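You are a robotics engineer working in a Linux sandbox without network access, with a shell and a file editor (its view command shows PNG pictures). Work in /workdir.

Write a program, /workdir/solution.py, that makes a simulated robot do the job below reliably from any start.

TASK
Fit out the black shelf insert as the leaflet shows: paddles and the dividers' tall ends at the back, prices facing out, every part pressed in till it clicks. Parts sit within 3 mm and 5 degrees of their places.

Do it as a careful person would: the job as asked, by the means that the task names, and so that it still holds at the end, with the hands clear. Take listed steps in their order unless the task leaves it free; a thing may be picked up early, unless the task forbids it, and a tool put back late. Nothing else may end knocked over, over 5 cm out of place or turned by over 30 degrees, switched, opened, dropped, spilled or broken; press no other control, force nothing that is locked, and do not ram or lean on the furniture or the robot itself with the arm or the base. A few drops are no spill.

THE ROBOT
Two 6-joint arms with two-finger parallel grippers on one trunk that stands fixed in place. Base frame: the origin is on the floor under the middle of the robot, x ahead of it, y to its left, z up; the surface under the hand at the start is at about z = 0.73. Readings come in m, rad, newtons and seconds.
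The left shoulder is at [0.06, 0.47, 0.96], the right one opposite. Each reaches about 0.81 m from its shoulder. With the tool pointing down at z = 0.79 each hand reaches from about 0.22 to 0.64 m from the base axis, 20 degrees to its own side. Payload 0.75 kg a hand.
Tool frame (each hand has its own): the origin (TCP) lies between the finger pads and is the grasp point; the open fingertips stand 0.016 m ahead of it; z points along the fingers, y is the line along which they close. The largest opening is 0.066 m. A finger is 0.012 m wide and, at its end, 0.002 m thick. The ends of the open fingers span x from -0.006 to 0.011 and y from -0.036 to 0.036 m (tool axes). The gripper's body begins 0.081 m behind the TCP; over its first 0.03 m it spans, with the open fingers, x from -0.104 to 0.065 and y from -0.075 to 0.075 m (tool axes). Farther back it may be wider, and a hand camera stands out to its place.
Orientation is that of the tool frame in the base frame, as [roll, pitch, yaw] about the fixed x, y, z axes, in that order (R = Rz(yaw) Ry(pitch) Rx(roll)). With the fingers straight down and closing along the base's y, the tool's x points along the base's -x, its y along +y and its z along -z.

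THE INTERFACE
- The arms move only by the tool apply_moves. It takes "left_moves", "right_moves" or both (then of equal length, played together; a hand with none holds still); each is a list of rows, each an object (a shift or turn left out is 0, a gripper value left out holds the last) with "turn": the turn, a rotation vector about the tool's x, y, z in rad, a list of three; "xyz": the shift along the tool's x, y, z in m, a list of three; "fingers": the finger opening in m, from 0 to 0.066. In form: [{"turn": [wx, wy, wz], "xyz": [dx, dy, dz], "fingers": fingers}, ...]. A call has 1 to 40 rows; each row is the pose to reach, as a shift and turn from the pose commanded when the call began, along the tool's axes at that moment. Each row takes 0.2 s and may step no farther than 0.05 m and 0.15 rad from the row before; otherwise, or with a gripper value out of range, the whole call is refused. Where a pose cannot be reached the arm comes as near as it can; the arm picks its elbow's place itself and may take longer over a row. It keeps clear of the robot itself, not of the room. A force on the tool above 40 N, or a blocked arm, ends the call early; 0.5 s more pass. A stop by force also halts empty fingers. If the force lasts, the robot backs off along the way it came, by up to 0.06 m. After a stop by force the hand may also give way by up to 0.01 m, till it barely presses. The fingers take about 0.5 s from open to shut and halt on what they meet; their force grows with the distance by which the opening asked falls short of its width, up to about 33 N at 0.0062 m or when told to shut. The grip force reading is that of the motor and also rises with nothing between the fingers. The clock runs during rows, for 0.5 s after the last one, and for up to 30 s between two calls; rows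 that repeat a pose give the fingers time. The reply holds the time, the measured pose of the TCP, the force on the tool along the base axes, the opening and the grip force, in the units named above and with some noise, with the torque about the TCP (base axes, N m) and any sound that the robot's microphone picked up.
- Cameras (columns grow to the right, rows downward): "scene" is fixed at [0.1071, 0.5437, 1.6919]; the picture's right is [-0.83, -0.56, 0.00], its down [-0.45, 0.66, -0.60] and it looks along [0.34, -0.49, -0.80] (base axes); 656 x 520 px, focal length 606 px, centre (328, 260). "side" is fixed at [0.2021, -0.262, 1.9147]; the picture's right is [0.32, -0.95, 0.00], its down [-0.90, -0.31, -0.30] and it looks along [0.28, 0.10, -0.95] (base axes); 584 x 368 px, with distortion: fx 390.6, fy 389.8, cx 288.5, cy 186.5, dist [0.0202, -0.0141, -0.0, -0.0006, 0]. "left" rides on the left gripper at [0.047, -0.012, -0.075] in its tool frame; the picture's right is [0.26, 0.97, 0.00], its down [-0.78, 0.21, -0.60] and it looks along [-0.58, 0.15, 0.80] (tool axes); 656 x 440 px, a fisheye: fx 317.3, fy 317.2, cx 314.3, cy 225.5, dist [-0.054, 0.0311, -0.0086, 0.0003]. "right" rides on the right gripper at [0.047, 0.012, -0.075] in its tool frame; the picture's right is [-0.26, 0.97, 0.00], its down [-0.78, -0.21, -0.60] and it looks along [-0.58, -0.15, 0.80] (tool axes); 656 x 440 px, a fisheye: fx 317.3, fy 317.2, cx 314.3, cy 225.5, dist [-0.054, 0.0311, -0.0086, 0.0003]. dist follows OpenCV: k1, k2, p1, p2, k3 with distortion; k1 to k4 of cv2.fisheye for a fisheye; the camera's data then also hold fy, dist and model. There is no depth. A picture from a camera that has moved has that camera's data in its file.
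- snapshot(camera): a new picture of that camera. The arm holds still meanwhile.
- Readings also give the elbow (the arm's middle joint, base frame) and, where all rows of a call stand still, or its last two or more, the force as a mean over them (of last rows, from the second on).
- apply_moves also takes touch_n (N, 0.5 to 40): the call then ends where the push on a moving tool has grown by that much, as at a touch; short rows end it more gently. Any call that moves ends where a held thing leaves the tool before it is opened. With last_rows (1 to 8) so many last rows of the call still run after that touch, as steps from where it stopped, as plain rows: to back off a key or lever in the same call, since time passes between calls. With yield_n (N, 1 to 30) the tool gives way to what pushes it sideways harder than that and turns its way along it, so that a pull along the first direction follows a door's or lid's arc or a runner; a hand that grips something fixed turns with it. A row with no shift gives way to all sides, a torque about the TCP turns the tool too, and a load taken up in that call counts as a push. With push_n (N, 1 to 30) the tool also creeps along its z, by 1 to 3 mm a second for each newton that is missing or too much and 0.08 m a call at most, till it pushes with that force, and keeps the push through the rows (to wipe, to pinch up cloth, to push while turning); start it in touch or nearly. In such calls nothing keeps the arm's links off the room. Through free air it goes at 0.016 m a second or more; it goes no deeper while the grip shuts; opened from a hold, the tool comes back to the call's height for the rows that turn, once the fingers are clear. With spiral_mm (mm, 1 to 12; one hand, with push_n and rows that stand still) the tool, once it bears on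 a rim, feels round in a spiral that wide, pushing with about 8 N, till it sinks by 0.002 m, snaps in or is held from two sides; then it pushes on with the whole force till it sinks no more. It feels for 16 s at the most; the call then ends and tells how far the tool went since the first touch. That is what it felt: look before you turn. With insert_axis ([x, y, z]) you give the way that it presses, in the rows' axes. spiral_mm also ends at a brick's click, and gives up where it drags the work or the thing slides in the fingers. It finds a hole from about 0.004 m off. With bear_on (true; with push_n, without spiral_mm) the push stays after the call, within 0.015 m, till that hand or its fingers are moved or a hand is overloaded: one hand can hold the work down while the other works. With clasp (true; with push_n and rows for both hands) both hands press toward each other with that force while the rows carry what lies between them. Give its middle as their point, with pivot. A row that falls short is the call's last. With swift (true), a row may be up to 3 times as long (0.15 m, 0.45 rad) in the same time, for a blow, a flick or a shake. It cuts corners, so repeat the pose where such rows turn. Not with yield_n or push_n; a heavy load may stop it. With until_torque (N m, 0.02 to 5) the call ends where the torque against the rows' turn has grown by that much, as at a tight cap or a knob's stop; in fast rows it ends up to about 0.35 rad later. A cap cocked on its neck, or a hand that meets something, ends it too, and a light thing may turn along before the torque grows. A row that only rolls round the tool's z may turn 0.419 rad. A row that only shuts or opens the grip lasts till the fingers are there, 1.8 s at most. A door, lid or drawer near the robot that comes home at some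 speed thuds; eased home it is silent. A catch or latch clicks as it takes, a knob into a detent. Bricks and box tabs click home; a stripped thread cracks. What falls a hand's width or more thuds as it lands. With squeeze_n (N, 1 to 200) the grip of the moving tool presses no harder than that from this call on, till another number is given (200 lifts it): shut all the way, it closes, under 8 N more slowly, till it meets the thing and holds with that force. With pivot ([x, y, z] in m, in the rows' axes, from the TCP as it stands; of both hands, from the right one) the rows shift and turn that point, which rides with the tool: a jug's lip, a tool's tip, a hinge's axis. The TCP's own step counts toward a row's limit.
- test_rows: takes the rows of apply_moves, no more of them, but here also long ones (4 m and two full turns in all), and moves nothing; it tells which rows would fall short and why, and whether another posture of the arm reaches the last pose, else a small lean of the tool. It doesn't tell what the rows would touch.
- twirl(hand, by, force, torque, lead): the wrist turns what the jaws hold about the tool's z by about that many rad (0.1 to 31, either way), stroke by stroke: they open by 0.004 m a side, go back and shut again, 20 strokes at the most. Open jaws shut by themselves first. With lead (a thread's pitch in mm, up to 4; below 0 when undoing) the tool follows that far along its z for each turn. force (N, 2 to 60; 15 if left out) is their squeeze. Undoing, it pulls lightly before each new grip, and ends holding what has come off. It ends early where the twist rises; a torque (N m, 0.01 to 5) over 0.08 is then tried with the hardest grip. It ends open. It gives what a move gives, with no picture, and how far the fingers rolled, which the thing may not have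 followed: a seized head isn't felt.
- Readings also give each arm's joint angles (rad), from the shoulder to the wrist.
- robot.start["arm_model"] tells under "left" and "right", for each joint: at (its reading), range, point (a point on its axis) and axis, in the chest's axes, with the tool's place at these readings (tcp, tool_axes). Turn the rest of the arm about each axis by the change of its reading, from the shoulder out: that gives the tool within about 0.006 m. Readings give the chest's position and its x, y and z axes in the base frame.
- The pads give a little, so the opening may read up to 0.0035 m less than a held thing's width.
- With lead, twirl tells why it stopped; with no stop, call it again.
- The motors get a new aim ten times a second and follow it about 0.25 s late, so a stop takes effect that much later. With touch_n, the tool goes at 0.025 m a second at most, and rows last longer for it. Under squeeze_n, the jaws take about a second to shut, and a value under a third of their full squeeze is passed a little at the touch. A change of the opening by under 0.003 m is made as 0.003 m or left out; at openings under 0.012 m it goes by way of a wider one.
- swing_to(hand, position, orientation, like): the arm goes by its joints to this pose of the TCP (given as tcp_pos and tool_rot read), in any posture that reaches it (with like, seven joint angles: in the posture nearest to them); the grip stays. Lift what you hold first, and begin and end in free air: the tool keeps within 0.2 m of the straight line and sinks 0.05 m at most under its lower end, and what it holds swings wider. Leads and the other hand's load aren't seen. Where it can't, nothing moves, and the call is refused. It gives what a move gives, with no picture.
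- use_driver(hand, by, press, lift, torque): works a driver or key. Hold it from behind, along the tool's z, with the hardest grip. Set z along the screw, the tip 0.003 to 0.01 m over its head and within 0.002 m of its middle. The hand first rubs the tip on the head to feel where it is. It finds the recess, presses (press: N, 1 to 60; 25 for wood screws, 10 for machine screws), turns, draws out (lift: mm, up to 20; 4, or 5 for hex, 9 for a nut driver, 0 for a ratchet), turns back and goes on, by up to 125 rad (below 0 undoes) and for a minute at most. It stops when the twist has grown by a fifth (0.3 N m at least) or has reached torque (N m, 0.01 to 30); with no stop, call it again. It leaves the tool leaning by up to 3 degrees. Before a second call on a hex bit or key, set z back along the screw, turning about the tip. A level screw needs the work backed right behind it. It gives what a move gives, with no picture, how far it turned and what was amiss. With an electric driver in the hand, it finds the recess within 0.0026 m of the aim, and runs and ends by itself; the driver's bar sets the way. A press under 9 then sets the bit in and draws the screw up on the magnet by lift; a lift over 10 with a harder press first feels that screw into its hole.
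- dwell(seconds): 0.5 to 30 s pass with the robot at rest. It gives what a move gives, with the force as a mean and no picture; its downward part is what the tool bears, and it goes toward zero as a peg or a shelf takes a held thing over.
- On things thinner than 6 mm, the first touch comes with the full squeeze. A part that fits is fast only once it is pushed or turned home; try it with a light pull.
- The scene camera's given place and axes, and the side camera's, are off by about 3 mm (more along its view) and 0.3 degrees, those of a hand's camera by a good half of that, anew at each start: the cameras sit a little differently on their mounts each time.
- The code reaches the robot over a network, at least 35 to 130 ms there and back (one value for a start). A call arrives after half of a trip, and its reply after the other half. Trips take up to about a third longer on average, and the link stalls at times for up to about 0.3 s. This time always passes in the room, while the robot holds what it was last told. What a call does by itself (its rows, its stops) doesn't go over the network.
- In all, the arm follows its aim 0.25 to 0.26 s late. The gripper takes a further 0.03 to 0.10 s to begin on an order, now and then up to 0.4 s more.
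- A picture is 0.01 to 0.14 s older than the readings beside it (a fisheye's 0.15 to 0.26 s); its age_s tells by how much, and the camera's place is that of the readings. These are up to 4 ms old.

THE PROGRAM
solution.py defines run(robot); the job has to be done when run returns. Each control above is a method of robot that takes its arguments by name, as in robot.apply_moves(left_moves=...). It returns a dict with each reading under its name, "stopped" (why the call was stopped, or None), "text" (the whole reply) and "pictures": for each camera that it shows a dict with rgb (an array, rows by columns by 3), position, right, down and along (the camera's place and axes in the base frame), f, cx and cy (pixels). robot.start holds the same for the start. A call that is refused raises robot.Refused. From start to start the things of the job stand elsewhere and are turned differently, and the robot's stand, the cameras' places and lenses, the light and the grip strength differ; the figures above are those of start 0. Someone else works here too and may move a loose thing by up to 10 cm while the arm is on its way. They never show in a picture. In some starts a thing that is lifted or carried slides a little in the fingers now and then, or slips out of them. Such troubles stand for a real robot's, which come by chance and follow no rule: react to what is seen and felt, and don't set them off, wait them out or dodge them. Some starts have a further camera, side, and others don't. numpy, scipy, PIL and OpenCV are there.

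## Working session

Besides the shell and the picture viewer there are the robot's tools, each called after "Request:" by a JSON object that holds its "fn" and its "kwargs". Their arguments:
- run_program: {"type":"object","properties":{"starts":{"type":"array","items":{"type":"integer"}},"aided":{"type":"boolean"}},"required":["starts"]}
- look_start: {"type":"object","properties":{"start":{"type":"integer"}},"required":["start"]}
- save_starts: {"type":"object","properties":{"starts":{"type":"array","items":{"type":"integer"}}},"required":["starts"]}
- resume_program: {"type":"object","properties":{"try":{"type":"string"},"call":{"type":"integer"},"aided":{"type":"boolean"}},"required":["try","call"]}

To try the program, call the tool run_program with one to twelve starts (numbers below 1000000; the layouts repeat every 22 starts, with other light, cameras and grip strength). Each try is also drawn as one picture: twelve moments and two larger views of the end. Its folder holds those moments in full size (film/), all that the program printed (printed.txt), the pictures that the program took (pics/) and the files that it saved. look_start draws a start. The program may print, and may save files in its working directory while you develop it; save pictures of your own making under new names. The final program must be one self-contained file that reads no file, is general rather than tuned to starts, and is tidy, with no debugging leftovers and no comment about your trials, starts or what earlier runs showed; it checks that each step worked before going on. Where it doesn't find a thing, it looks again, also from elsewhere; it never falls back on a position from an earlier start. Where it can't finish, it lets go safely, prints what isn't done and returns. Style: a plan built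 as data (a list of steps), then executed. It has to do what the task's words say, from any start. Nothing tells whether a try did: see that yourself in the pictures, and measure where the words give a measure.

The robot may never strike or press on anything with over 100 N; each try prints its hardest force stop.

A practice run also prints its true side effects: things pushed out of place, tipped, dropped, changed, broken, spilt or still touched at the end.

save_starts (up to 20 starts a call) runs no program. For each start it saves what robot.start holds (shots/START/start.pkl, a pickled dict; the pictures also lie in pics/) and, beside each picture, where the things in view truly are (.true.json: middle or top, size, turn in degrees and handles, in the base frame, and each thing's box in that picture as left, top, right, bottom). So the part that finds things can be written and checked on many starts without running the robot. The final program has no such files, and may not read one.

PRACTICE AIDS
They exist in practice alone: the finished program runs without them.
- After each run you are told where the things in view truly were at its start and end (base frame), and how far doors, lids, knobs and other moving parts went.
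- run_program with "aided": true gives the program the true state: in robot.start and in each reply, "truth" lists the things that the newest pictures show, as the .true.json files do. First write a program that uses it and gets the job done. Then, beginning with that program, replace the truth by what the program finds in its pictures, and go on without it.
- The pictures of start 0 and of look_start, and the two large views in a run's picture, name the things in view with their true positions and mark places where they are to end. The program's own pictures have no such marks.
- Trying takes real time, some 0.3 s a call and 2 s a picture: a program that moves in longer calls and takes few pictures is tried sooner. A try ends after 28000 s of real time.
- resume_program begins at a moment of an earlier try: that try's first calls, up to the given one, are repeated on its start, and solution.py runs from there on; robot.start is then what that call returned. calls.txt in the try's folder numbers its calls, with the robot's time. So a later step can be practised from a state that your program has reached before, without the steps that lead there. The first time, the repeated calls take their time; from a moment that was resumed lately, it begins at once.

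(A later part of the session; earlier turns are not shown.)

```bash
cd /workdir/dev/src; cat a_core.py b_shapes.py c_arm.py
```

```text
"""Fits out the shelf insert with tracks, dividers, front stops and lane tags, as the leaflet shows.

The arms calibrate themselves on the insert, the parts are found by matching their edges in the
hand cameras' pictures, and a planner chooses the grips and regrips that bring each to its seat.
Lengths are in m and angles in rad, except in the shape tables, which are in mm.
"""
import contextlib
import copy
import functools
import itertools
from collections import namedtuple

import cv2
import numpy as np
from scipy.linalg import block_diag
from scipy.ndimage import gaussian_filter, minimum_filter1d
from scipy.optimize import least_squares
from scipy.sparse.csgraph import dijkstra
from scipy.spatial import ConvexHull
from scipy.spatial.transform import Rotation

MM = 0.001
DEG = np.pi / 180
X, Y, Z = range(3)
UP = np.array([0.0, 0.0, 1.0])


class Setback(Exception):
    """A step did not work as planned; it may be tried again after a new look."""


class Lost(Setback):
    """A part is not where it was thought to be."""

    def __init__(self, part):
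        super().__init__(f'the {part.kind} is not where it was')
        self.part = part


def trace(*what):
    pass


# ---------------------------------------------------------------- poses
# All of these also take stacks of poses.

def rot(axis, angle):
    angle = np.asarray(angle, float)
    i, j = (axis + 1) % 3, (axis + 2) % 3
    out = np.zeros(angle.shape + (3, 3))
    out[..., axis, axis] = 1
    out[..., i, i] = out[..., j, j] = np.cos(angle)
    out[..., j, i] = np.sin(angle)
    out[..., i, j] = -np.sin(angle)
    return out


def pose(rotation=np.eye(3), position=(0, 0, 0)):
    rotation, position = np.asarray(rotation, float), np.asarray(position, float)
    out = np.zeros(np.broadcast_shapes(rotation.shape[:-2], position.shape[:-1]) + (4, 4))
    out[..., :3, :3], out[..., :3, 3], out[..., 3, 3] = rotation, position, 1
    return out


def shift(position):
    return pose(position=position)


def inverse(frame):
    back = np.swapaxes(frame[..., :3, :3], -1, -2)
    return pose(back, -(back @ frame[..., :3, 3:])[..., 0])


def moved(frame, points):
    points = np.asarray(points, float)
    origin = frame[..., :3, 3] if points.ndim == 1 else frame[..., None, :3, 3]
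    return points @ np.swapaxes(frame[..., :3, :3], -1, -2) + origin


def from_twist(twist):
    """The pose for a rotation vector followed by a shift."""
    twist = np.asarray(twist, float)
    return pose(Rotation.from_rotvec(twist[..., :3]).as_matrix(), twist[..., 3:])


def to_twist(frame):
    return np.concatenate([Rotation.from_matrix(frame[..., :3, :3]).as_rotvec(), frame[..., :3, 3]], -1)


def length(vectors):
    return np.linalg.norm(vectors, axis=-1)


def unit(vectors):
    return vectors / (length(vectors)[..., None] + 1e-12)


def apart(first, second):
    """The distance and the angle between two poses."""
    twist = to_twist(inverse(first) @ second)
    return length(twist[..., 3:]), length(twist[..., :3])


# ---------------------------------------------------------------- kinematics
# Joints: waist, shoulder, elbow, forearm roll, wrist bend, tool roll. The wrist is only ever bent
# one way, so that each pose has one posture and no path crosses the wrist's singularity.

UPPER_ARM, FOREARM, HAND_LENGTH, ELBOW_SET = 0.30594, 0.3, 0.1997, 0.1974
JOINT_LOW = np.array([-1.9, -1.2, 0.52, -2.9, 0.2, -2.9])
JOINT_HIGH = np.array([1.9, 1.19, 2.9, 2.9, 2.08, 2.9])


def links(q):
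    """Frames of upper arm, forearm and tool, seen from the shoulder; z runs along each."""
    q = np.asarray(q, float)
    waist = rot(Z, q[..., 0])
    upper = waist @ rot(Y, q[..., 1] + ELBOW_SET)
    fore = waist @ rot(Y, q[..., 1] + q[..., 2]) @ rot(Z, q[..., 3])
    tool = fore @ rot(Y, q[..., 4]) @ rot(Z, q[..., 5])
    elbow = UPPER_ARM * upper[..., Z]
    return pose(upper), pose(fore, elbow), pose(tool, elbow + FOREARM * fore[..., Z] + HAND_LENGTH * tool[..., Z])


def posture(tool):
    """The joint angles for a tool pose seen from the shoulder; NaN where it is out of reach."""
    wrist = tool[..., :3, 3] - HAND_LENGTH * tool[..., :3, Z]
    with np.errstate(invalid='ignore'):
        bend = np.arccos(((wrist ** 2).sum(-1) - UPPER_ARM ** 2 - FOREARM ** 2) / (2 * UPPER_ARM * FOREARM))
    waist = np.arctan2(wrist[..., Y], wrist[..., X])
    lean = (np.arctan2(length(wrist[..., :2]), wrist[..., Z])
            - np.arctan2(FOREARM * np.sin(bend), UPPER_ARM + FOREARM * np.cos(bend)))
    rest = rot(Y, -lean - bend) @ rot(Z, -waist) @ tool[..., :3, :3]
    return np.stack([waist, lean - ELBOW_SET, bend + ELBOW_SET, np.arctan2(rest[..., 1, 2], rest[..., 0, 2]),
                     np.arccos(np.clip(rest[..., 2, 2], -1, 1)), np.arctan2(rest[..., 2, 1], -rest[..., 2, 0])], -1)


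def joint_room(q):
    """How far the nearest joint is from the end of its usable range; negative beyond it."""
    return np.nan_to_num(np.minimum(q - JOINT_LOW, JOINT_HIGH - q).min(-1), nan=-1.0)


def joint_lines(q):
    """The direction of each joint's axis and a point on it."""
    upper, fore, tool = links(q)
    wrist = moved(fore, [0, 0, FOREARM])
    axes = [UP, upper[:3, Y], upper[:3, Y], fore[:3, Z], fore[:3, Y], tool[:3, Z]]
    return np.array(axes), np.array([np.zeros(3), np.zeros(3), fore[:3, 3], wrist, wrist, wrist])


def joint_torques(q, point, force):
    axes, points = joint_lines(q)
    return (axes * np.cross(point - points, force)).sum(1)


def weight_torques(q):
    upper, fore, tool = links(q)
    masses = [(0.8, moved(upper, [0, 0, 0.214]), 2), (0.73, moved(fore, [0, 0, 0.189]), 4),
              (0.71, moved(tool, [-0.02, 0, -0.104]), 6)]
    return sum(joint_torques(q, centre, -9.81 * mass * UP) * (np.arange(6) < carriers)
               for mass, centre, carriers in masses)
# ---------------------------------------------------------------- shapes

def box(xs, ys, zs):
    return np.array(list(itertools.product(xs, ys, zs)), float)


def prism(axis, ends, outline):
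    return np.array([np.insert(np.array(corner, float), axis, end) for end in ends for corner in outline])


class Shape:
    """A union of convex solids, each given by its corners in mm; shades tell paints apart."""

    def __init__(self, solids, shades=None, step=3):
        self.solids = [np.asarray(solid, float) * MM for solid in solids]
        self.shades = np.zeros(len(solids)) if shades is None else np.array(shades)
        faces = [np.unique(ConvexHull(solid).equations.round(7) + 0.0, axis=0) for solid in self.solids]
        most = max(map(len, faces))
        self.planes = np.array([face[np.minimum(np.arange(most), len(face) - 1)] for face in faces])
        self.corners = np.vstack(self.solids)
        self.low, self.high = self.corners.min(0), self.corners.max(0)
        self.middle = (self.low + self.high) / 2
        points, tangents = [], []
        for solid, face in zip(self.solids, faces):
            touching = np.abs(solid @ face[:, :3].T + face[:, 3]) < 1e-6
            for i, j in itertools.combinations(range(len(solid)), 2):
                if (touching[i] & touching[j]).sum() >= 2:
                    count = max(1, round(length(solid[j] - solid[i]) / (step * MM)))
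                    points += list(solid[i] + np.outer((np.arange(count) + 0.5) / count, solid[j] - solid[i]))
                    tangents += [unit(solid[j] - solid[i])] * count
        outside = self.distance(np.array(points)) > -1e-5
        self.points, self.tangents = np.array(points)[outside], np.array(tangents)[outside]

    def distance(self, points, limit=1.0):
        """A lower bound of the points' distance from the shape; it is close where below the limit."""
        flat = np.ascontiguousarray(points.reshape(-1, 3).T)
        out = np.maximum(self.low[:, None] - flat, flat - self.high[:, None]).max(0)
        near = np.nonzero(out < limit)[0]
        for some in np.array_split(near, len(near) // 2000 + 1):
            out[some] = np.maximum(out[some], (self.planes[..., :3] @ flat[:, some] + self.planes[..., 3:]).max(1).min(0))
        return out.reshape(points.shape[:-1])

    def cast(self, eye, rays):
        """Where rays first meet the shape: the range, the face's normal and its shade."""
        height = self.planes[..., :3] @ eye + self.planes[..., 3]
        slope = self.planes[..., :3] @ rays.T
        crossing = -height[..., None] / np.where(slope == 0, 1e-12, slope)
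        entries = np.where(slope < 0, crossing, -np.inf)
        enter, leave = entries.max(1), np.where(slope >= 0, crossing, np.inf).min(1)
        enter = np.where((enter < leave) & (enter > 0), enter, 9.0)
        each, solid = np.arange(len(rays)), enter.argmin(0)
        return enter[solid, each], self.planes[solid, entries[solid, :, each].argmax(1), :3], self.shades[solid]

    def skin(self, step):
        """Points all over the surface, about this many mm apart."""
        points = [self.corners]
        for solid in self.solids:
            for a, b, c in solid[ConvexHull(solid).simplices]:
                count = int(max(length(b - a), length(c - a), length(c - b)) / (0.5 * step * MM)) + 1
                i, j = np.triu_indices(count + 1)
                points.append(a + np.outer(i, b - a) / count + np.outer(j - i, c - a) / count)
        points = np.vstack(points)
        points = points[self.distance(points) > -1e-5]
        return points[np.unique(np.floor(points / (step * MM)), axis=0, return_index=True)[1]]

    def resting(self, down):
        """The pose, with its middle over the origin, in which it lies on the side that is nearest to down."""
        faces = ConvexHull(self.corners).equations
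        face = faces[(faces[:, :3] @ down).argmax()]
        turn = Rotation.align_vectors([-UP], [face[:3]])[0].as_matrix()
        return pose(turn, np.r_[-(turn @ self.middle)[:2], -face[3]])


class Thing:
    """Something in the room. Its x points to its back, y to its left and z up from its underside."""

    def __init__(self, kind, frame, shape=None):
        self.kind, self.frame, self.shape = kind, frame, shape or SHAPES[kind]
        self.colour, self.seated = None, False

    @property
    def middle(self):
        return moved(self.frame, self.shape.middle)

    @property
    def loose(self):
        return self.kind in PARTS and not self.seated

    def distance(self, points, limit=1.0):
        return self.shape.distance(moved(inverse(self.frame), points), limit)

    def cast(self, eye, rays):
        return self.shape.cast(moved(inverse(self.frame), eye), rays @ self.frame[:3, :3])


PARTS = ('track', 'divider', 'stop', 'tag')
LANES = (70, 0, -70)
DIVIDER_LINES = (105, 35, -35, -105)
STOP_ROW, TAG_ROW = -90.5, -121
INSERT_HEIGHT = 22
RACK_SLOTS, RACK_FLOOR = (88, 0, -88), 8
LEAFLET_LEAN = 30 * DEG
LEAFLET_LANES, LEAFLET_TAG_ROW = (-95, -127, -159), 25


def insert_shape():
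    def ridge(middle, width, eaves, top, flat):
        return [(middle + side * half / 2, z) for side in (-1, 1) for half, z in ((width, 0), (width, eaves), (flat, top))]

    def wall(inner, side, width, flat):
        return [(inner, 0), (inner, 4), (inner + side * (width - flat), 7), (inner + side * width, 7), (inner + side * width, 0)]

    ribs = []
    for side in (-1, 1):
        ribs.append(prism(Y, (-125, 125), ridge(side * 78.5, 6, 5, 8, 2.3)))
        ribs.append(prism(X, (53, 77.5), ridge(side * 117.5, 4, 4.4, 7, 1.7)))
        ribs.append(ribs[-1] * [-1, 1, 1])
        for lane in LANES:
            ribs.append(prism(X, (53, 77.5), ridge(lane + side * 22.5, 4, 4.4, 7, 1.7)))
            ribs.append(ribs[-1] * [-1, 1, 1])
            ribs.append(prism(X, (-99.5, -78.5), wall(lane + side * 20.5, side, 4, 2.3)))
            ribs.append(prism(X, (-128, -114), wall(lane + side * 29.5, side, 3, 1.5)))
            ribs.append(prism(Y, (lane - 29.5, lane + 29.5), wall(TAG_ROW + side * 4, side, 3, 1.5)))
    ribs += [prism(Y, (lane - 24.5, lane + 24.5), wall(-99.5, -1, 4, 2.3)) for lane in LANES]
    return Shape([box((-128.4, 80.5), (-125, 125), (-INSERT_HEIGHT, 0))] + ribs, [0.4] + [1.2] * len(ribs), step=5)


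def leaflet_shape():
    def paint(layer, outline):
        return prism(X, (-0.05 * layer, 1), outline)

    def patch(layer, ys, zs):
        return paint(layer, list(itertools.product(ys, zs)))

    solids = [box((0, 3), (-210, 210), (0, 305)), patch(1, (-185, -70), (21, 117)),
              paint(1, [(193, 206), (168, 237), (107, 217), (105, 205), (132, 183)])]
    solids += [patch(2, (lane - 20.5, lane - 11.5), (46, 115)) for lane in LEAFLET_LANES + (-63,)]
    return Shape([solid @ rot(Y, LEAFLET_LEAN).T for solid in solids], [0, 1, 1] + [0] * 4, step=8)


GUSSET = [(46, 1), (68.4, 1), (68.4, 26), (48, 45), (46, 45)]
SHAPES = {
    'insert': insert_shape(),
    'brackets': Shape([box((x - 12, x + 12), (-148, 148), (-INSERT_HEIGHT, -17)) for x in (-90, 50)]),
    'leaflet': leaflet_shape(),
    'rack': Shape([box((-22, 22), (-125, 125), (0, RACK_FLOOR))]
                  + [box((-8, 8), (slot - 33.5, slot + 33.5), (1, 18)) for slot in RACK_SLOTS], step=5),
    'track': Shape([box((-75, 75), (-20, 20), (0, 6)), box((41.5, 46.7), (-19, 19), (1, 57.4)),
                    prism(Y, (8, 10.6), GUSSET), prism(Y, (-10.6, -8), GUSSET)]),
    'divider': Shape([box((-75, 75), (-10, 10), (0, 4)),
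                      prism(Y, (-2, 2), [(-75, 1), (75, 1), (75, 60), (-30, 60), (-75, 30)])]),
    'stop': Shape([box((-8.5, 8.5), (-20, 20), (0, 9)), box((-1.75, 1.75), (-29, 29), (8.4, 51.6))], step=2),
    'tag': Shape([box((-3.5, 3.5), (-29, 29), (0, 38))], step=2),
}

# The hand, in the tool's frame. A finger's sections are z, x from and to, and y from and to, counted from its pad.
FINGER_SECTIONS = [(16, -3.5, 10, 0, 2.5), (-20, -17, 17, 2, 19.5), (-42, -26, 25, 4, 26), (-55, -27, 28, 4, 27),
                   (-74, -22, 22, 4, 27)]
FINGER = np.vstack([box(section[1:3], section[3:], section[:1]) for section in FINGER_SECTIONS])
FINGERTIP, PAD = np.array([[3.2, 0, 16], [3.2, 0, 10]]) * MM
PALM = [np.vstack([box((-22, 18), (-76, 76), (-110, -72)), box((-35, 28), (-30, 30), (-110, -72))]),
        box((-115, -58), (-24, 24), (-142, -88)), box((-60, -25), (-15, 15), (-140, -105)),
        box((25, 65), (-24, 24), (-96, -71)), box((-30, 30), (-30, 30), (-205, -110))]
LINKS = [Shape([box((-45, 30), (-35, 35), (0, 330))]), Shape([box((-32, 32), (-36, 36), (-20, 255))])]
FINGER_SKIN = Shape([FINGER]).skin(4)
FINGER_SKIN = np.vstack([FINGER_SKIN[FINGER_SKIN[:, Z] > -0.02], [p for p in Shape([FINGER]).skin(8) if p[Z] < -0.018]])
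PALM_SKIN = Shape(PALM).skin(14)
LINK_SKINS = [link.skin(35) for link in LINKS]
HAND_MARGINS = np.r_[np.tile(np.interp(FINGER_SKIN[:, Z], [-0.05, 0.005], [4, 0.7]), 2), np.full(len(PALM_SKIN), 7)] * MM


def hand_skin(gap):
    finger = FINGER_SKIN + [0, gap / 2, 0]
    return np.vstack([finger, finger * [1, -1, 1], PALM_SKIN])


@functools.lru_cache(None)
def hand_shape(gap_mm):
    finger = FINGER + [0, gap_mm / 2, 0]
    return Shape([finger, finger * [1, -1, 1]] + PALM, step=50)
# ---------------------------------------------------------------- arm control

SHOULDER = np.array([0.06, 0.47, 0.96])
OPEN = 0.066
STIFFNESS = np.array([60.0, 265.0, 400.0, 78.0, 110.0, 15.0])
RUN_IN = np.array([5, 8, 14, 20, 20, 20]) * 1e-3
FAST = 0.21

Held = namedtuple('Held', 'part grip place')  # the grip as planned, and the part's true place in the tool's frame


class Lag:
    """How far a joint rests from its aim, by sag and friction; it is learnt while the arm moves."""

    START = np.array([[0, 0, -2.5, 0], [0, 3.5, -7, -1.8], [0, 2.5, -5, -0.6],
                      [0, 13, -2.5, 0], [0, 8, -4, 0], [0, 0, -2, 0]]) * 1e-3
    DOUBT = np.array([[1, 0, 2, 0], [3, 1, 4, 0.8], [2, 1, 3, 1], [1, 5, 2, 2], [1, 8, 2, 2], [1, 10, 2, 2]]) * 1e-3
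    SCATTER = 2e-3

    def __init__(self):
        self.weights = self.START.copy()
        self.spread = np.array([np.diag(doubt ** 2) for doubt in self.DOUBT])

    @staticmethod
    def terms(q, way):
        load = weight_torques(q)
        return np.stack([np.ones(6), load, way, way * np.abs(load)], 1)

    def __call__(self, q, way):
        return (self.weights * self.terms(q, way)).sum(1)

    def learn(self, q, way, seen, joints):
        terms, miss = self.terms(q, way), seen - self(q, way)
        for j in np.nonzero(joints)[0]:
            reach = self.spread[j] @ terms[j]
            gain = reach / (terms[j] @ reach + self.SCATTER ** 2 + miss[j] ** 2 / 4)
            self.weights[j] += gain * miss[j]
            self.spread[j] -= np.outer(gain, reach)


class Arm:
    """One arm. Its postures q are true joint angles: the readings plus the calibrated offsets."""

    def __init__(self, robot, name):
        self.robot, self.name = robot, name
        self.side = 1 if name == 'left' else -1
        self.shoulder = shift(SHOULDER * [1, self.side, 1])
        self.base, self.offset = self.shoulder, np.zeros(6)
        self.camera = self.given_camera = None
        self.lag = Lag()
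        self.held = None
        self.clicked = False
        self.take(robot.start)
        self.aim, self.astray = self.reading.copy(), False

    def take(self, reply):
        rotation = Rotation.from_euler('xyz', reply[self.name + '_tool_rot']).as_matrix()
        self.read_tool = pose(rotation, reply[self.name + '_tcp_pos'])
        self.reading = posture(inverse(self.shoulder) @ self.read_tool)
        self.gap = reply[self.name + '_finger_gap']
        self.force = np.array(reply[self.name + '_ft_force'])
        self.clicked |= any(sound in str(reply.get('heard')) for sound in ('snap', 'click'))
        if self.held:
            self.held.part.frame = self.tool() @ self.held.place

    @property
    def q(self):
        return self.reading + self.offset

    def tool(self, q=None):
        return self.base @ links(self.q if q is None else q)[2]

    def solve(self, tool):
        return posture(inverse(self.base) @ tool)

    def skin(self, q, gap=None):
        """Points on the hand, then on the two links, in these postures."""
        upper, fore, tool = (self.base @ frame for frame in links(q))
        return np.concatenate([moved(tool, hand_skin(self.gap if gap is None else gap)),
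                               moved(upper, LINK_SKINS[0]), moved(fore, LINK_SKINS[1])], -2)

    def grasps(self, width):
        """Whether the fingers have halted on something this wide."""
        return max(width - 0.004, 0.0008) < self.gap < width + 0.003

    def load(self):
        """Points on the held part, in the tool's frame."""
        return self.held and moved(self.held.place, self.held.part.shape.points[::2])

    def bodies(self, q=None, gap=None):
        frames = [self.base @ frame for frame in links(self.q if q is None else q)]
        shapes = LINKS + [hand_shape(round((self.gap if gap is None else gap) / MM))]
        return [Thing('arm', frame, shape) for frame, shape in zip(frames, shapes)]

    def aim_for(self, q, way=np.zeros(6)):
        """The aim that brings the joints to q when they turn this way; with no way, that rests them there."""
        return q - self.offset - self.lag(q, way)

    def rows(self, aims, speeds):
        """Cuts a line through joint aims into rows, within what a row may step."""
        aims, speeds = np.array([self.aim] + list(aims)), np.array(speeds)
        tools = links(np.linspace(aims[:-1], aims[1:], 9))[2]
        distance, angle = (8 * step.reshape(8, -1).max(0)
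                           for step in apart(tools[:-1].reshape(-1, 4, 4), tools[1:].reshape(-1, 4, 4)))
        angle = np.maximum(angle, np.abs(np.diff(aims, axis=0)).max(1))
        times = np.cumsum(np.r_[0, np.maximum(distance / (0.2 * speeds), angle / np.minimum(1.2 * speeds, 0.13)) + 1e-9])
        ticks = np.linspace(0, times[-1], int(times[-1]) + 2)[1:]
        return [np.array([np.interp(tick, times, joint) for joint in aims.T]) for tick in ticks]

    def play(self, rows, fingers=None):
        while rows:
            twists = to_twist(inverse(links(self.aim)[2]) @ links(np.array(rows[:40]))[2])
            count = int(np.cumprod(length(twists[:, :3]) < 2.8).sum())
            moves = [{'turn': twist[:3].tolist(), 'xyz': twist[3:].tolist()} for twist in twists[:count]]
            if fingers is not None:
                moves[0]['fingers'] = float(fingers)
            self.follow(self.robot.apply_moves(**{self.name + '_moves': moves}), rows[count - 1])
            rows = rows[count:]

    def follow(self, reply, aim):
        """Takes in the reply to a move to this aim."""
        self.take(reply)
        if reply['stopped']:
            self.aim, self.astray = self.aim_for(self.q), True
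            raise Setback(f'the {self.name} arm was stopped: {reply["stopped"]}')
        self.aim = aim

    def go(self, path, speed, free=True):
        """Follows a path of postures and rests at its end. Speed is one number or one for each leg."""
        here, aims, speeds, run = self.q, [], [], np.zeros(6)
        for q, pace in zip(path, np.broadcast_to(speed, len(path))):
            way = np.sign(q - here)
            aims += [self.aim_for(here, way), self.aim_for(q, way)]
            speeds += [FAST, pace]
            run, here = run * (np.sign(run) == way) + q - here, q
        rows = self.rows(aims, speeds)
        rest = self.aim_for(here)
        self.play(rows + [rows[-1]] * 3 + [(rows[-1] + rest) / 2, rest])
        if free:
            self.lag.learn(here, way, self.reading - rows[-1], np.abs(run) > RUN_IN)

    def line(self, tool, start=None):
        """The postures along a straight move of the tool."""
        start = self.tool() if start is None else start
        twist = to_twist(inverse(start) @ tool)
        shares = np.linspace(0, 1, int(length(twist[3:]) / 0.012 + length(twist[:3]) / 0.1) + 2)[1:]
        return self.solve(start @ from_twist(np.outer(shares, twist)))

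    def slide(self, tool, speed=0.05, free=True):
        path = self.line(tool)
        if joint_room(path).min() < -0.12:
            raise Setback(f'the {self.name} arm cannot reach that')
        self.go(path, speed, free)

    def swing(self, q):
        """Goes to a posture by the joints, which also makes the aim known again after a stop."""
        aim = self.aim_for(q)
        tool = self.shoulder @ links(aim)[2]
        like = np.insert(aim * np.where([1, 0, 0, 1, 0, 1], -self.side, 1), 2, 0)
        self.follow(self.robot.swing_to(hand=self.name, position=tool[:3, 3].tolist(), like=like.tolist(),
                                        orientation=Rotation.from_matrix(tool[:3, :3]).as_euler('xyz').tolist()), aim)
        self.astray = False

    def grip(self, opening):
        self.play([self.aim] * 2, opening)

    def relax(self):
        """Stops pressing on whatever it touches."""
        self.play(self.rows([self.aim_for(self.q)], [0.1]))

    def press(self, force):
        """Pushes straight down at the fingertips with about this force."""
        q = self.q
        torques = joint_torques(q, moved(links(q)[2], PAD), -force * UP)
        pushed = self.aim_for(q, np.sign(torques) * [0, 1, 1, 0, 0, 0]) + torques / STIFFNESS
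        self.play(self.rows([pushed], [0.025]) + [pushed] * 2)
```

```bash
cd /workdir/dev/src; cat d_vision.py e_find.py
```

```text
# ---------------------------------------------------------------- seeing

IMAGE_CIRCLE = 1.0
FREE_SIGHT = 5000
EDGE_WEIGHT = 0.25  # per square pixel; the points along one edge err together
ARM_DOT_SIZES = np.r_[np.tile(np.where(FINGER_SKIN[:, Z] > -0.02, 3.2, 6), 2), np.full(len(PALM_SKIN), 12),
                      np.full(sum(map(len, LINK_SKINS)), 30)] * MM
CAMERA_DOUBT = np.array([0.003] * 3 + [0.0006] * 3)
FIXED_CAMERA_DOUBT = np.array([0.006] * 3 + [0.004] * 3)
UNCALIBRATED_DOUBT = np.array([0.06] * 3 + [0.015] * 3)

Edges = namedtuple('Edges', 'points pixels normals contrast')


def sample(image, pixels, how=cv2.INTER_LINEAR):
    """The image's values at these pixels; zero outside it."""
    flat = np.clip(pixels, -9, 9999).reshape(-1, 2).astype(np.float32)
    rows = np.resize(flat, (len(flat) // 1000 + 1, 1000, 2))
    values = cv2.remap(image, rows, None, how).reshape((-1,) + image.shape[2:])
    return values[:len(flat)].reshape(pixels.shape[:-1] + image.shape[2:])


def edge_field(image):
    """The edges' directions as doubled angles, each with a strength that levels off at one."""
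    gx, gy = (np.atleast_3d(cv2.Sobel(image, cv2.CV_32F, *order)) / 8 for order in ((1, 0), (0, 1)))
    xx, yy, xy = (gx * gx).mean(2), (gy * gy).mean(2), (gx * gy).mean(2)
    return np.dstack([xx - yy, 2 * xy]) / (xx + yy + 2.0 ** 2)[..., None]


class View:
    """A picture with its camera's pose, how sure that pose is, and where the arms stand in the way."""

    def __init__(self, picture, frame, doubt, arms, owner=None):
        self.rgb, self.frame = picture['rgb'], frame
        self.certainty = np.diag(doubt ** -2.0)
        self.focal = np.array([picture['f'], picture.get('fy', picture['f'])])
        self.centre = np.array([picture['cx'], picture['cy']])
        self.fisheye = picture.get('model') == 'fisheye'
        self.bend = picture.get('dist', np.zeros(5))
        self.sight = self.sight_past(arms, owner)

    @property
    @functools.lru_cache(6)
    def image(self):
        return cv2.GaussianBlur(16 * np.sqrt(self.rgb.astype(np.float32)), (0, 0), 0.7)

    @functools.lru_cache(10)
    def field(self, blur):
        return cv2.GaussianBlur(edge_field(self.image) * (self.sight > 0)[..., None], (0, 0), blur)

    def placed(self, frame):
        """The same lens and fingers with the camera at another pose."""
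        view = copy.copy(self)
        view.frame = frame
        return view

    def sight_past(self, arms, owner):
        """For each pixel, how many mm one sees before an arm is in the way."""
        sight = np.full(self.rgb.shape[:2], FREE_SIGHT, np.uint16)
        fingers = 2 * len(FINGER_SKIN)
        dots = [np.c_[arm.skin(arm.q), ARM_DOT_SIZES][len(HAND_MARGINS) * (arm is owner):] for arm in arms]
        for *point, size in sorted(np.vstack(dots), key=lambda dot: -length(dot[:3] - self.frame[:3, 3])):
            local = (point - self.frame[:3, 3]) @ self.frame[:3, :3]
            if local[Z] > 0.45 * length(local):
                cv2.circle(sight, self.lens(local).round().astype(int), round(self.focal[0] * size / length(local)),
                           round(length(local) / MM), -1)
        if owner:
            for finger in np.split(moved(inverse(self.frame), owner.skin(owner.q)[:fingers]), 2):
                outline = cv2.convexHull(self.lens(finger[finger[:, Z] > 0.012]).round().astype(np.int32))
                cv2.fillConvexPoly(sight, outline, 0)
                cv2.polylines(sight, [outline], True, 0, 12)
            rows, columns = np.indices(sight.shape)
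            sight[np.hypot(columns - self.centre[0], rows - self.centre[1]) > IMAGE_CIRCLE * self.focal[0]] = 0
        sight[:5] = sight[-5:] = sight[:, :5] = sight[:, -5:] = 0
        return sight

    def lens(self, local):
        k = self.bend
        if self.fisheye:
            radius = np.hypot(local[..., X], local[..., Y]) + 1e-12
            angle = np.minimum(np.arctan2(radius, local[..., Z]), 1.5)
            square = angle * angle
            scale = angle * (1 + square * (k[0] + square * (k[1] + square * (k[2] + square * k[3])))) / radius
            return local[..., :2] * scale[..., None] * self.focal + self.centre
        flat = np.clip(local[..., :2] / np.maximum(local[..., Z:], 1e-3), -1.3, 1.3)
        square = (flat * flat).sum(-1, keepdims=True)
        scale = 1 + square * (k[0] + square * (k[1] + square * k[4])) + 2 * (flat * [k[3], k[2]]).sum(-1, keepdims=True)
        return (flat * scale + square * [k[3], k[2]]) * self.focal + self.centre

    def project(self, points):
        return self.lens(moved(inverse(self.frame), points))

    def sight_at(self, pixels):
        return sample(self.sight, pixels, cv2.INTER_NEAREST) * MM

    def shows(self, points, others=()):
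        eye = self.frame[:3, 3]
        return (self.sight_at(self.project(points)) > length(points - eye) + 0.002) & unhidden(eye, points, others)

    def edges(self, thing, others=(), most=500):
        """The points of the thing's edges that this view shows, and which way the brightness rises across them."""
        shape = thing.shape
        picked = np.nonzero(self.shows(moved(thing.frame, shape.points), [o for o in others if o is not thing]))[0]
        picked = picked[np.random.default_rng(0).permutation(len(picked))[:2 * most]]
        points, tangents = shape.points[picked], shape.tangents[picked]
        eye = moved(inverse(thing.frame), self.frame[:3, 3])
        rays = unit(points - eye)
        across = np.cross(rays, tangents)
        (range_a, normal_a, shade_a), (range_b, normal_b, shade_b) = (
            shape.cast(eye, rays + side * 1.5e-4 * unit(across)) for side in (-1, 1))
        visible = np.abs(np.minimum(range_a, range_b) - length(points - eye)) < 0.0012
        smooth = (np.abs(range_a - range_b) < 0.002) & ((normal_a * normal_b).sum(1) > 0.99) & (shade_a == shade_b)
        keep = np.nonzero(visible & ~smooth & (length(across) > 0.3))[0][:most]
        pixels, ahead, beside = (self.project(moved(thing.frame, (points + 1e-4 * step)[keep]))
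                                 for step in (0, tangents, unit(across)))
        normals = unit(ahead - pixels)[:, ::-1] * [-1, 1]
        normals *= np.sign((normals * (beside - pixels)).sum(1))[:, None]
        contrast = np.where(range_b > 8, 2, shade_b * normal_b[:, Z]) - np.where(range_a > 8, 2, shade_a * normal_a[:, Z])
        return Edges(points[keep], pixels, normals, contrast[keep] * (thing.kind == 'insert'))

    def nearest_edges(self, edges, reach):
        """How many pixels off each point the picture's edge lies, and how clear that edge is."""
        steps = np.arange(-reach - 1, reach + 1.01, 0.5)
        line = edges.pixels[:, None] + steps[:, None] * edges.normals[:, None]
        along = 1.5 * edges.normals[:, None, ::-1] * [1, -1]
        profile = sum(sample(self.image, line + side * along) for side in (-1, 0, 1)) / 3
        slope = profile[:, 2:] - profile[:, :-2]
        strength = np.sqrt((slope * slope).mean(2)) * (edges.contrast[:, None] * slope.sum(2) >= 0)
        before, here, after = strength[:, :-2], strength[:, 1:-1], strength[:, 2:]
        merit = ((here >= before) & (here > after) & (here > 1.5)) * np.sqrt(np.minimum(here, 20))
        merit = merit * np.exp(-0.5 * (steps[2:-2] / (0.6 * reach)) ** 2)
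        best = np.arange(len(merit)), merit.argmax(1)
        before, here, after = before[best], here[best], after[best]
        offsets = steps[2:-2][best[1]] + 0.25 * (before - after) / np.minimum(before - 2 * here + after, -1e-6)
        return offsets * (merit[best] > 0), (merit[best] > 0) * np.minimum(here / 5, 1)

    def pixel_rates(self, points, normals):
        """How the points move across their edges with a turn and shift in the camera's frame."""
        local = moved(inverse(self.frame), points)
        pixels = self.lens(local)
        rates = np.stack([((self.lens(local + 1e-5 * axis) - pixels) * normals).sum(1) / 1e-5 for axis in np.eye(3)], 1)
        return np.hstack([np.cross(local, rates), rates])


def picture_frame(picture):
    axes = np.array([picture['right'], picture['down'], picture['along']]).T
    return pose(Rotation.from_matrix(axes).as_matrix(), picture['position'])


def unhidden(eye, points, things):
    clear, ranges = np.ones(len(points), bool), length(points - eye)
    rays = unit(points - eye)
    for thing in things:
        passing = clear & (length(np.cross(rays, thing.middle - eye)) < length(thing.shape.high - thing.shape.middle))
        if passing.any():
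            clear[passing] = thing.cast(eye, rays[passing])[0] > ranges[passing] - 0.001
    return clear


def carry(frame):
    """The matrix that takes a turn and shift given in this frame into the frame it stands in."""
    turn = frame[:3, :3]
    return np.block([[turn, np.zeros((3, 3))], [np.cross(frame[:3, 3], turn.T).T, turn]])


def search(thing, views, others, changes, blur, count=1):
    """The best of these changes of the thing's pose, as poses that are not alike; edges may be off by the blur."""
    frames, scores = changes @ thing.frame, np.zeros(len(changes))
    for view in views:
        edges = view.edges(thing, others, most=int(np.clip(9e5 / len(frames), 60, 200)))
        nx, ny = edges.normals.T
        pixels = np.clip(round(2 * blur * view.focal[0] / length(thing.middle - view.frame[:3, 3])) / 2, 1, 4)
        for some in np.array_split(np.arange(len(frames)), len(frames) // 500 + 1):
            found = sample(view.field(pixels), view.lens(moved(inverse(view.frame) @ frames[some], edges.points)))
            scores[some] += pixels * (found * np.stack([nx * nx - ny * ny, 2 * nx * ny], 1)).sum((1, 2))
    return [frame for _, frame in unlike(thing.shape, frames, scores, 0.005, count)]


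def unlike(shape, frames, scores, distance, count):
    """The best scores and their poses, of which no two are within this distance at all corners."""
    corners, left, best = moved(frames, box(*zip(shape.low, shape.high))), np.argsort(-scores), []
    while len(left) and len(best) < count:
        best.append((scores[left[0]], frames[left[0]]))
        left = left[length(corners[left] - corners[left[0]]).max(1) > distance]
    return best


def changes_about(frame, **ranges):
    """A grid of changes of pose in this frame's axes; each range is a half width and a step."""
    axes = [np.arange(-round(half / step), round(half / step) + 1) * step
            for half, step in (ranges.get(name, (0, 1)) for name in ('roll', 'pitch', 'yaw', 'x', 'y', 'z'))]
    return frame @ from_twist(np.stack(np.meshgrid(*axes), -1).reshape(-1, 6)) @ inverse(frame)


def align(thing, views, others, frame, doubt, expected=None, reaches=(5, 5, 3, 3, 2, 2)):
    """Fits the thing's edges to the pictures, and lets each camera give a little as well.

    The pose is held to the expected one by the doubt, a turn and shift in the given frame.
    Returns the cameras' fitted poses and how much the pictures tell about each.
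    """
    expected = thing.frame if expected is None else expected
    state = np.zeros((len(views) + 1, 6))
    state[0] = to_twist(inverse(frame) @ thing.frame @ inverse(expected) @ frame)
    cameras = [view.frame for view in views]
    prior = block_diag(np.diag(np.asarray(doubt) ** -2.0), *[view.certainty for view in views])
    for reach in reaches:
        rates, offsets, weights = [], [], []
        for i, view in enumerate(views):
            view.frame = cameras[i] @ from_twist(state[i + 1])
            edges = view.edges(thing, others)
            offset, clearness = view.nearest_edges(edges, reach)
            rate = np.zeros((len(offset),) + state.shape)
            rate[:, i + 1] = -view.pixel_rates(moved(thing.frame, edges.points), edges.normals)
            rate[:, 0] = -rate[:, i + 1] @ carry(inverse(view.frame) @ frame)
            view.frame = cameras[i]
            rates.append(rate.reshape(len(offset), state.size))
            offsets.append(offset)
            weights.append(clearness * EDGE_WEIGHT)
        rates, offsets, weights = np.vstack(rates), np.concatenate(offsets), np.concatenate(weights)
        step = np.zeros(state.size)
        for _ in range(4):
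            weighted = rates.T * (weights / (1 + ((offsets - rates @ step) / (0.3 * reach)) ** 2))
            step = np.linalg.solve(weighted @ rates + prior, weighted @ offsets - prior @ state.ravel())
        state += step.reshape(state.shape)
        thing.frame = frame @ from_twist(state[0]) @ inverse(frame) @ expected
    told = (weighted @ rates).reshape(state.shape * 2)
    return [(camera @ from_twist(state[i + 1]), told[i + 1, :, i + 1]) for i, camera in enumerate(cameras)]


def agreement(thing, views, others):
    """The share of the thing's visible edge points that the pictures bear out, and their number."""
    found, count = 0.0, 0
    for view in views:
        edges = view.edges(thing, others)
        nx, ny = edges.normals.T
        offsets, clearness = view.nearest_edges(edges, 3)
        field = sample(view.field(0.8), edges.pixels + offsets[:, None] * edges.normals)
        along = (unit(field) * np.stack([nx * nx - ny * ny, 2 * nx * ny], 1)).sum(1) > 0.7
        found += (np.sqrt(clearness) * along * np.clip(2.2 - np.abs(offsets), 0, 1)).sum()
        count += len(offsets)
    return found / (count + 10), count


def pin(view, insert, others):
    """Corrects the view's pose by the insert, as far as it shows."""
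    if len(view.edges(insert, others).points) > 40:
        (view.frame, told), = align(Thing('insert', insert.frame), [view], [o for o in others if o is not insert],
                                    insert.frame, [1e-6] * 6, reaches=(4, 3, 2, 2))
        view.certainty = view.certainty + told
# ---------------------------------------------------------------- finding things in pictures

DOWNS = {'track': [(0, 0, -1), (0, 1, 0.1), (0, -1, 0.1), (-0.4, 0, 1)], 'divider': [(0, 0, -1), (0, 1, 0.3), (0, -1, 0.3)],
         'stop': [(0, 0, -1), (1, 0, 0.3), (-1, 0, 0.3)], 'tag': [(0, 0, -1), (1, 0, 0), (-1, 0, 0)], 'rack': [(0, 0, -1)]}
RESTS = {kind: [SHAPES[kind].resting(down) for down in downs] for kind, downs in DOWNS.items()}
PROPPED = {kind: [pose(rot(axis, turn * DEG), half * UP) @ shift(-SHAPES[kind].middle) for turn in (-90, 90)]
           for kind, axis, half in (('divider', X, 0.01), ('stop', Y, 0.0085))}  # with the plate's edge on something low
COLOURS = ('pale', 'dark', 'red', 'brown', 'yellow', 'green', 'blue')
PAINTS = {'track': ['blue'], 'divider': ['pale'], 'stop': ['pale'], 'tag': ['red', 'yellow', 'green'], 'rack': ['brown']}
LEAST_AGREEMENT = {'track': 0.5, 'divider': 0.5, 'stop': 0.39, 'tag': 0.42, 'rack': 0.45}
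LYING_DOUBT = [0.035, 0.035, 0.3, 0.02, 0.02, 0.002]
TUMBLED_DOUBT = [0.2, 0.2, 0.2, 0.01, 0.01, 0.01]
CELL, LEVEL = 0.003, 0.004
SWEEP_RIM = 46  # cells, to hold half of the longest thing


def balanced(view, points):
    """The view's red, green and blue at these points, as shares of its white."""
    bright = view.rgb[view.sight == FREE_SIGHT][::7].astype(np.float32)
< truncated lines 269-278 >
    return np.where(plain, value < 0.42, tint).reshape(points.shape[:-1])


def colour_shares(views, points, others=()):
    seen = np.concatenate([colours(view, points)[view.shows(points, others)] for view in views])
    return dict(zip(COLOURS, np.bincount(seen, minlength=len(COLOURS)) / max(len(seen), 1)))


def best_views(thing, views, others, count):
    """The views that show most of the thing, and largest."""
    points = moved(thing.frame, thing.shape.points[::len(thing.shape.points) // 40])
    others = [other for other in others if other is not thing]
    worth = np.array([view.shows(points, others).mean() ** 2 * view.focal[0] / length(thing.middle - view.frame[:3, 3])
                      for view in views])
    return [views[i] for i in np.argsort(-worth)[:count] if worth[i] > 0.15 * worth.max()]


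def level_at(thing):
    """A level frame at the thing's middle."""
    return shift(thing.middle)


def settled(part, table):
    """The part's frame, laid exactly on the table if it very nearly rests there."""
    for rest in RESTS[part.kind]:
        turn = part.frame[:3, :3] @ rest[:3, :3].T
        frame = pose(rot(Z, np.arctan2(turn[Y, X], turn[X, X])), np.r_[part.middle[:2], table]) @ rest
        if turn[Z, Z] > np.cos(3 * DEG) and abs(moved(frame, part.shape.middle)[Z] - part.middle[Z]) < 0.004:
            return frame
    return part.frame


class Sweep:
    """The edges that the views agree on, level by level above a patch of the table, but for those of explained things."""

    def __init__(self, views, low, high, table, levels=16, explained=()):
        counts = np.ceil((np.asarray(high) - low) / CELL).astype(int)
        self.views = views
        self.cells = np.dstack(list(np.indices(counts) + 0.5) + [np.zeros(counts)]) * CELL + np.r_[low, table]
        self.edges = np.zeros((levels, 2, *counts), np.float32)
        weights = np.full((levels, 1, *counts), 0.6, np.float32)
        for view in views:
            grey = cv2.GaussianBlur(view.image.min(2), (0, 0), 0.5)
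            fresh = np.ones(grey.shape, np.float32)
            for thing in explained:
                for pixel in view.edges(thing, explained, most=3000).pixels:
                    cv2.circle(fresh, pixel.round().astype(int), 4, 0, -1)
            for level in range(levels):
                pixels, weight = self.seen_from(view, level)
                fine = cv2.resize(pixels, None, fx=2, fy=2)
                field = edge_field(cv2.remap(grey, fine, None, cv2.INTER_LINEAR)) * cv2.remap(fresh, fine, None, cv2.INTER_LINEAR)[..., None]
                self.edges[level] += np.moveaxis(cv2.resize(field, counts[::-1], interpolation=cv2.INTER_AREA), 2, 0) * weight
                weights[level] += weight
        self.edges /= weights

    def seen_from(self, view, level):
        """Where the view shows a level's cells, and how much it counts for each."""
        points = self.cells + level * LEVEL * UP
        pixels, ranges = view.project(points).astype(np.float32), length(points - view.frame[:3, 3])
        return pixels, cv2.erode(np.float32((view.sight_at(pixels) > ranges) / (1 + (ranges / view.focal[0] / 0.0013) ** 2)), None)

    def paint(self, wanted, level):
        """For each cell of a level, the share of the views that show one of these colours there."""
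        weights = np.array([self.seen_from(view, level)[1] for view in self.views])
        shown = [np.isin(colours(view, self.cells + level * LEVEL * UP), list(map(COLOURS.index, wanted))) for view in self.views]
        return (weights * shown).sum(0) / (weights.sum(0) + 0.6)

    def guesses(self, kind, rest, allowed, count):
        """The likeliest poses of a thing that rests this way, with its middle over an allowed cell."""
        shape = SHAPES[kind]
        points, tangents = moved(rest, shape.points), shape.tangents @ rest[:3, :3].T
        skyward = [shape.cast(moved(inverse(rest), eye), unit(points - eye) @ rest[:3, :3])[0] > length(points - eye) - 0.001
                   for eye in np.array([[0.2, 0.1, 0.4], [-0.1, 0.2, 0.4], [-0.2, -0.1, 0.4], [0.1, -0.2, 0.4]])]
        weights = np.mean(skyward, 0) * (np.abs(tangents[:, Z]) < 0.6)
        picked = np.nonzero(weights > 0.3)[0]
        picked = picked[np.linspace(0, len(picked) - 1, 70).astype(int)]
        points, tangents, weights = points[picked], tangents[picked], weights[picked] / weights[picked].sum()
        levels = np.minimum(np.round(points[:, Z] / LEVEL).astype(int), len(self.edges) - 1)
        rows, columns = allowed.shape
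        edges = np.pad(self.edges, [(0, 0)] * 2 + [(SWEEP_RIM, SWEEP_RIM)] * 2)
        yaws = np.arange(0, 360, 4 if length(shape.high - shape.low) > 0.1 else 8) * DEG
        scores = np.zeros((len(yaws), rows, columns), np.float32)
        for yaw, score in zip(yaws, scores):
            starts = np.round((points @ rot(Z, yaw).T)[:, :2] / CELL).astype(int) + SWEEP_RIM
            angles = 2 * (yaw + np.arctan2(tangents[:, Y], tangents[:, X]))
            for (i, j), level, angle, weight in zip(starts, levels, angles, weights):
                patch = edges[level, :, i:i + rows, j:j + columns]
                score += float(weight * np.cos(angle)) * patch[0] - float(weight * np.sin(angle)) * patch[1]
        scores *= allowed
        found = []
        for _ in range(count):
            k, i, j = np.unravel_index(scores.argmax(), scores.shape)
            if scores[k, i, j] < 0.06:
                break
            found.append((scores[k, i, j], pose(rot(Z, yaws[k]), self.cells[i, j]) @ rest))
            scores[np.cos(yaws - yaws[k]) > 0.7, max(i - 7, 0):i + 8, max(j - 7, 0):j + 8] = 0
        return found

    def tumbled_guesses(self, kind, wanted, known, random, count):
        """The likeliest poses of a thing at any tilt and height; random ones are bettered by ever smaller nudges."""
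        shape, levels = SHAPES[kind], range(len(self.edges))
        radius = length(shape.high - shape.middle)
        gaps = np.float32([np.min([thing.distance(self.cells + level * LEVEL * UP, 0.005) for thing in known], 0) for level in levels])
        paint = np.minimum([self.paint(wanted, level) for level in levels], 0.6) / 0.6
        edges = self.edges * (gaps > 0.002)[:, None]
        penalty = 0.3 * (gaps < -0.001) + PW * (1 - paint)
        odds = gaussian_filter(np.hypot(edges[:, 0], edges[:, 1]) ** 3 * paint, (3, radius / CELL / 2, radius / CELL / 2), mode='constant')
        odds = (odds.astype(float) * paint * (gaps > 0)).ravel() ** OE + 1e-30
        level, i, j = np.unravel_index(random.choice(odds.size, NS, p=odds / odds.sum()), gaps.shape)
        frames = pose(np.float32(Rotation.random(len(level), 0).as_matrix()), self.cells[i, j] + np.outer(level, LEVEL * UP))[:, None]
        picked = random.permutation(len(shape.points))[:60]
        points, tangents = shape.points[picked] - shape.middle, shape.tangents[picked]
        for blur, keep in zip(np.geomspace(3, 0.5, 10), np.geomspace(800, 100, 10).astype(int)):
            volume = np.concatenate([gaussian_filter(edges, (0.75 * blur, 0, blur, blur)) * blur, penalty[:, None]], 1)
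            volume = np.pad(np.moveaxis(volume, 1, -1), [(1, 1)] * 3 + [(0, 0)])
            volume[0, ..., 2] = 0.3
            scores = np.concatenate([self.score(volume, some, points, tangents) for some in np.array_split(frames, 50)])
            order = np.argsort(-scores.max(1))[:keep]
            best, scores = frames[order, scores[order].argmax(1)], scores[order].max(1)
            nudges = random.normal(size=(keep, 40000 // keep, 6)) * blur * CELL * np.repeat([0.6 / radius, 0.45], 3)
            nudges[:, 0] = 0
            frames = best[:, None] @ from_twist(nudges.reshape(-1, 6)).reshape(keep, -1, 4, 4)
        return unlike(shape, best @ shift(-shape.middle), scores, 0.008, count)

    def score(self, volume, frames, points, tangents):
        """For each pose, how well a volume's edges run along these points, less the volume's penalty there."""
        index = np.round((moved(frames, points) - self.cells[0, 0])[..., [Z, X, Y]] / [LEVEL, CELL, CELL]).astype(int) + 1
        found = volume.reshape(-1, 3)[np.ravel_multi_index(np.moveaxis(index, -1, 0), volume.shape[:3], mode='clip')]
        tx, ty = np.moveaxis(frames[..., :2, :3] @ tangents.T, -2, 0)
        return (found[..., 0] * (tx * tx - ty * ty) - found[..., 1] * 2 * tx * ty - found[..., 2]).mean(-1)


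PW,OE,NS=0.15,2,200000


def overlap(first, second):
    """Whether two things would stand in each other, or one loose part would cover most of another."""
    for a, b in ((first, second), (second, first)):
        points, eye = moved(b.frame, b.shape.points), b.middle + UP
        gaps = a.distance(points, 0.003)
        if gaps.min() < -0.0013 and (gaps < 0.0015).sum() > 12:
            return True
        if a.loose and b.loose and (a.cast(eye, unit(0.8 * points[::4] + 0.2 * b.middle - eye))[0] < 2).mean() > 0.6:
            return True
    return False


def painted_right(thing, views, others):
    """Whether the thing has its kind's colour in the pictures; a tag's colour is noted."""
    inside = thing.shape.points[::4]
    inside = inside + 0.003 * unit(thing.shape.middle - inside)
    shares = colour_shares(views, moved(thing.frame, inside), [other for other in others if other is not thing])
    colour = max(PAINTS[thing.kind], key=shares.get)
    if thing.kind == 'tag':
        thing.colour = colour
    return shares[colour] > (0.8 if colour == 'pale' else 0.3)


def detect(kind, count, sweep, views, known):
    """Up to so many things of this kind among the known ones."""
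    paint = sweep.paint(PAINTS[kind], 2)
    allowed = paint > 0.3 if 'pale' in PAINTS[kind] else cv2.dilate(np.uint8(paint > 0.3), np.ones((15, 15))) > 0
    for thing in known:
        allowed &= thing.distance(sweep.cells + 0.01 * UP, 0.01) > 0.005
    rests = RESTS[kind] + PROPPED.get(kind, [])
    rests = rests[:2] + rests[3:4] if kind in ('stop', 'tag') else rests
    guesses = [guess for rest in rests for guess in sweep.guesses(kind, rest, allowed, 4 * count + 4)]
    candidates = []
    guesses = [(score, Thing(kind, frame)) for score, frame in sorted(guesses, key=lambda guess: -guess[0])[:10 * count + 14]]
    guesses = [(score, thing, best_views(thing, views, known, 4)) for score, thing in guesses]
    for score, thing, near in sorted(guesses, key=lambda guess: sorted(map(views.index, guess[2]))):
        if near and not any(overlap(thing, other) for other in known):
            changes = changes_about(level_at(thing), yaw=(6 * DEG, 2 * DEG), x=(0.006, 0.002), y=(0.006, 0.002))
            thing.frame, = search(thing, near, known, changes, 0.001)
            align(thing, near, known, level_at(thing), LYING_DOUBT, reaches=(3, 3, 2, 2))
            share, seen = agreement(thing, near, known)
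            thing.share=(round(float(score),2),round(float(share),2),seen)
            if seen > 60 and painted_right(thing, near, known):
                candidates.append((share + score, share, thing))
    found = []
    for _, share, thing in sorted(candidates, key=lambda candidate: -candidate[0]):
        if share > LEAST_AGREEMENT[kind] and len(found) < count and not any(overlap(thing, other) for other in found + known):
            found.append(thing)
    print(kind,[c[2].share[:2]+(c[2] in found,) for c in sorted(candidates, key=lambda candidate: -candidate[0])[:12]])
    return found


def still_there(thing, views, others):
    """Whether the views bear a known thing out, or do not show it; its pose is corrected by them."""
    near = best_views(thing, views, others, 4)
    if not near or agreement(thing, near, others)[1] < 60:
        return True
    align(thing, near, others, level_at(thing), LYING_DOUBT, reaches=(3, 3, 2, 2))
    return agreement(thing, near, others)[0] > LEAST_AGREEMENT[thing.kind]


def racked_tags(rack, views, known):
    """The tags that stand in the rack's slots."""
    found = []
    for slot in RACK_SLOTS:
        tag = Thing('tag', rack.frame @ shift(np.array([0, slot, RACK_FLOOR]) * MM))
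        near = best_views(tag, views, known, 4)
        if near:
            align(tag, near, known, tag.frame, [0.02, 0.05, 0.05, 0.002, 0.002, 0.002], reaches=(4, 3, 2, 2))
            if agreement(tag, near, known)[0] > 0.35 and painted_right(tag, near, known):
                found.append(tag)
    return found


def face_label(tag, views, others):
    """Turns the tag's frame round if its price label shows on the side that is taken for its back."""
    plain = []
    for side in (-1, 1):
        face = np.array([(3.6 * side, y, z) for y in range(-18, 19, 3) for z in range(15, 27, 2)]) * MM
        facing = [view for view in views if unit(moved(inverse(tag.frame), view.frame[:3, 3]))[X] * side > 0.3]
        shares = colour_shares(facing, moved(tag.frame, face), others) if facing else {}
        plain.append(shares[tag.colour] if sum(shares.values()) else 0.6)
    if plain[0] > plain[1]:
        tag.frame = tag.frame @ pose(rot(Z, np.pi))


def find_leaflet(views, insert, table):
    """The leaflet, which stands behind the insert and faces the robot; None if the views do not show it."""
    leaflet = Thing('leaflet', pose(position=[0.14, 0, table - insert.frame[Z, 3]]))
    leaflet.frame = insert.frame @ leaflet.frame
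    near = best_views(leaflet, views, [insert], 4)
    changes = changes_about(leaflet.frame, yaw=(20 * DEG, 4 * DEG), x=(0.06, 0.006), y=(0.2, 0.006))
    leaflet.frame, = search(leaflet, near, [insert], changes, 0.003)
    near = best_views(leaflet, views, [insert], 5)
    changes = changes_about(leaflet.frame, yaw=(5 * DEG, DEG), x=(0.012, 0.002), y=(0.012, 0.002))
    leaflet.frame, = search(leaflet, near, [insert], changes, 0.0012)
    align(leaflet, near, [insert], leaflet.frame, [0.005, 0.02, 0.1, 0.02, 0.02, 0.003])
    print('leaflet',agreement(leaflet, near, [insert]),to_twist(leaflet.frame))
    return leaflet if agreement(leaflet, near, [insert])[0] > 0.35 else None


def read_tag_order(leaflet, views, others):
    """The tags' colours from the left lane to the right, as the leaflet's view from above has them; None if unclear."""
    redness = []
    for lane in LEAFLET_LANES:
        bar = np.array([(-0.5, lane + y, LEAFLET_TAG_ROW + z) for y in range(-9, 10, 3) for z in np.arange(-3, 3.1)])
        points = moved(leaflet.frame, bar @ rot(Y, LEAFLET_LEAN).T * MM)
        seen = np.vstack([balanced(view, points)[view.shows(points, others)] for view in views])
        if len(seen) < len(points):
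            return None
        red, green, blue = seen[np.ptp(seen, axis=1) >= np.percentile(np.ptp(seen, axis=1), 70)].mean(0)
        redness.append(np.arctan2(red - green, (red + green) / 2 - blue))
    print('redness', np.round(redness, 2))
    if np.diff(np.sort(redness)).min() < 0.3:
        return None
    return [PAINTS['tag'][rank] for rank in np.argsort(np.argsort(redness)[::-1])]
```

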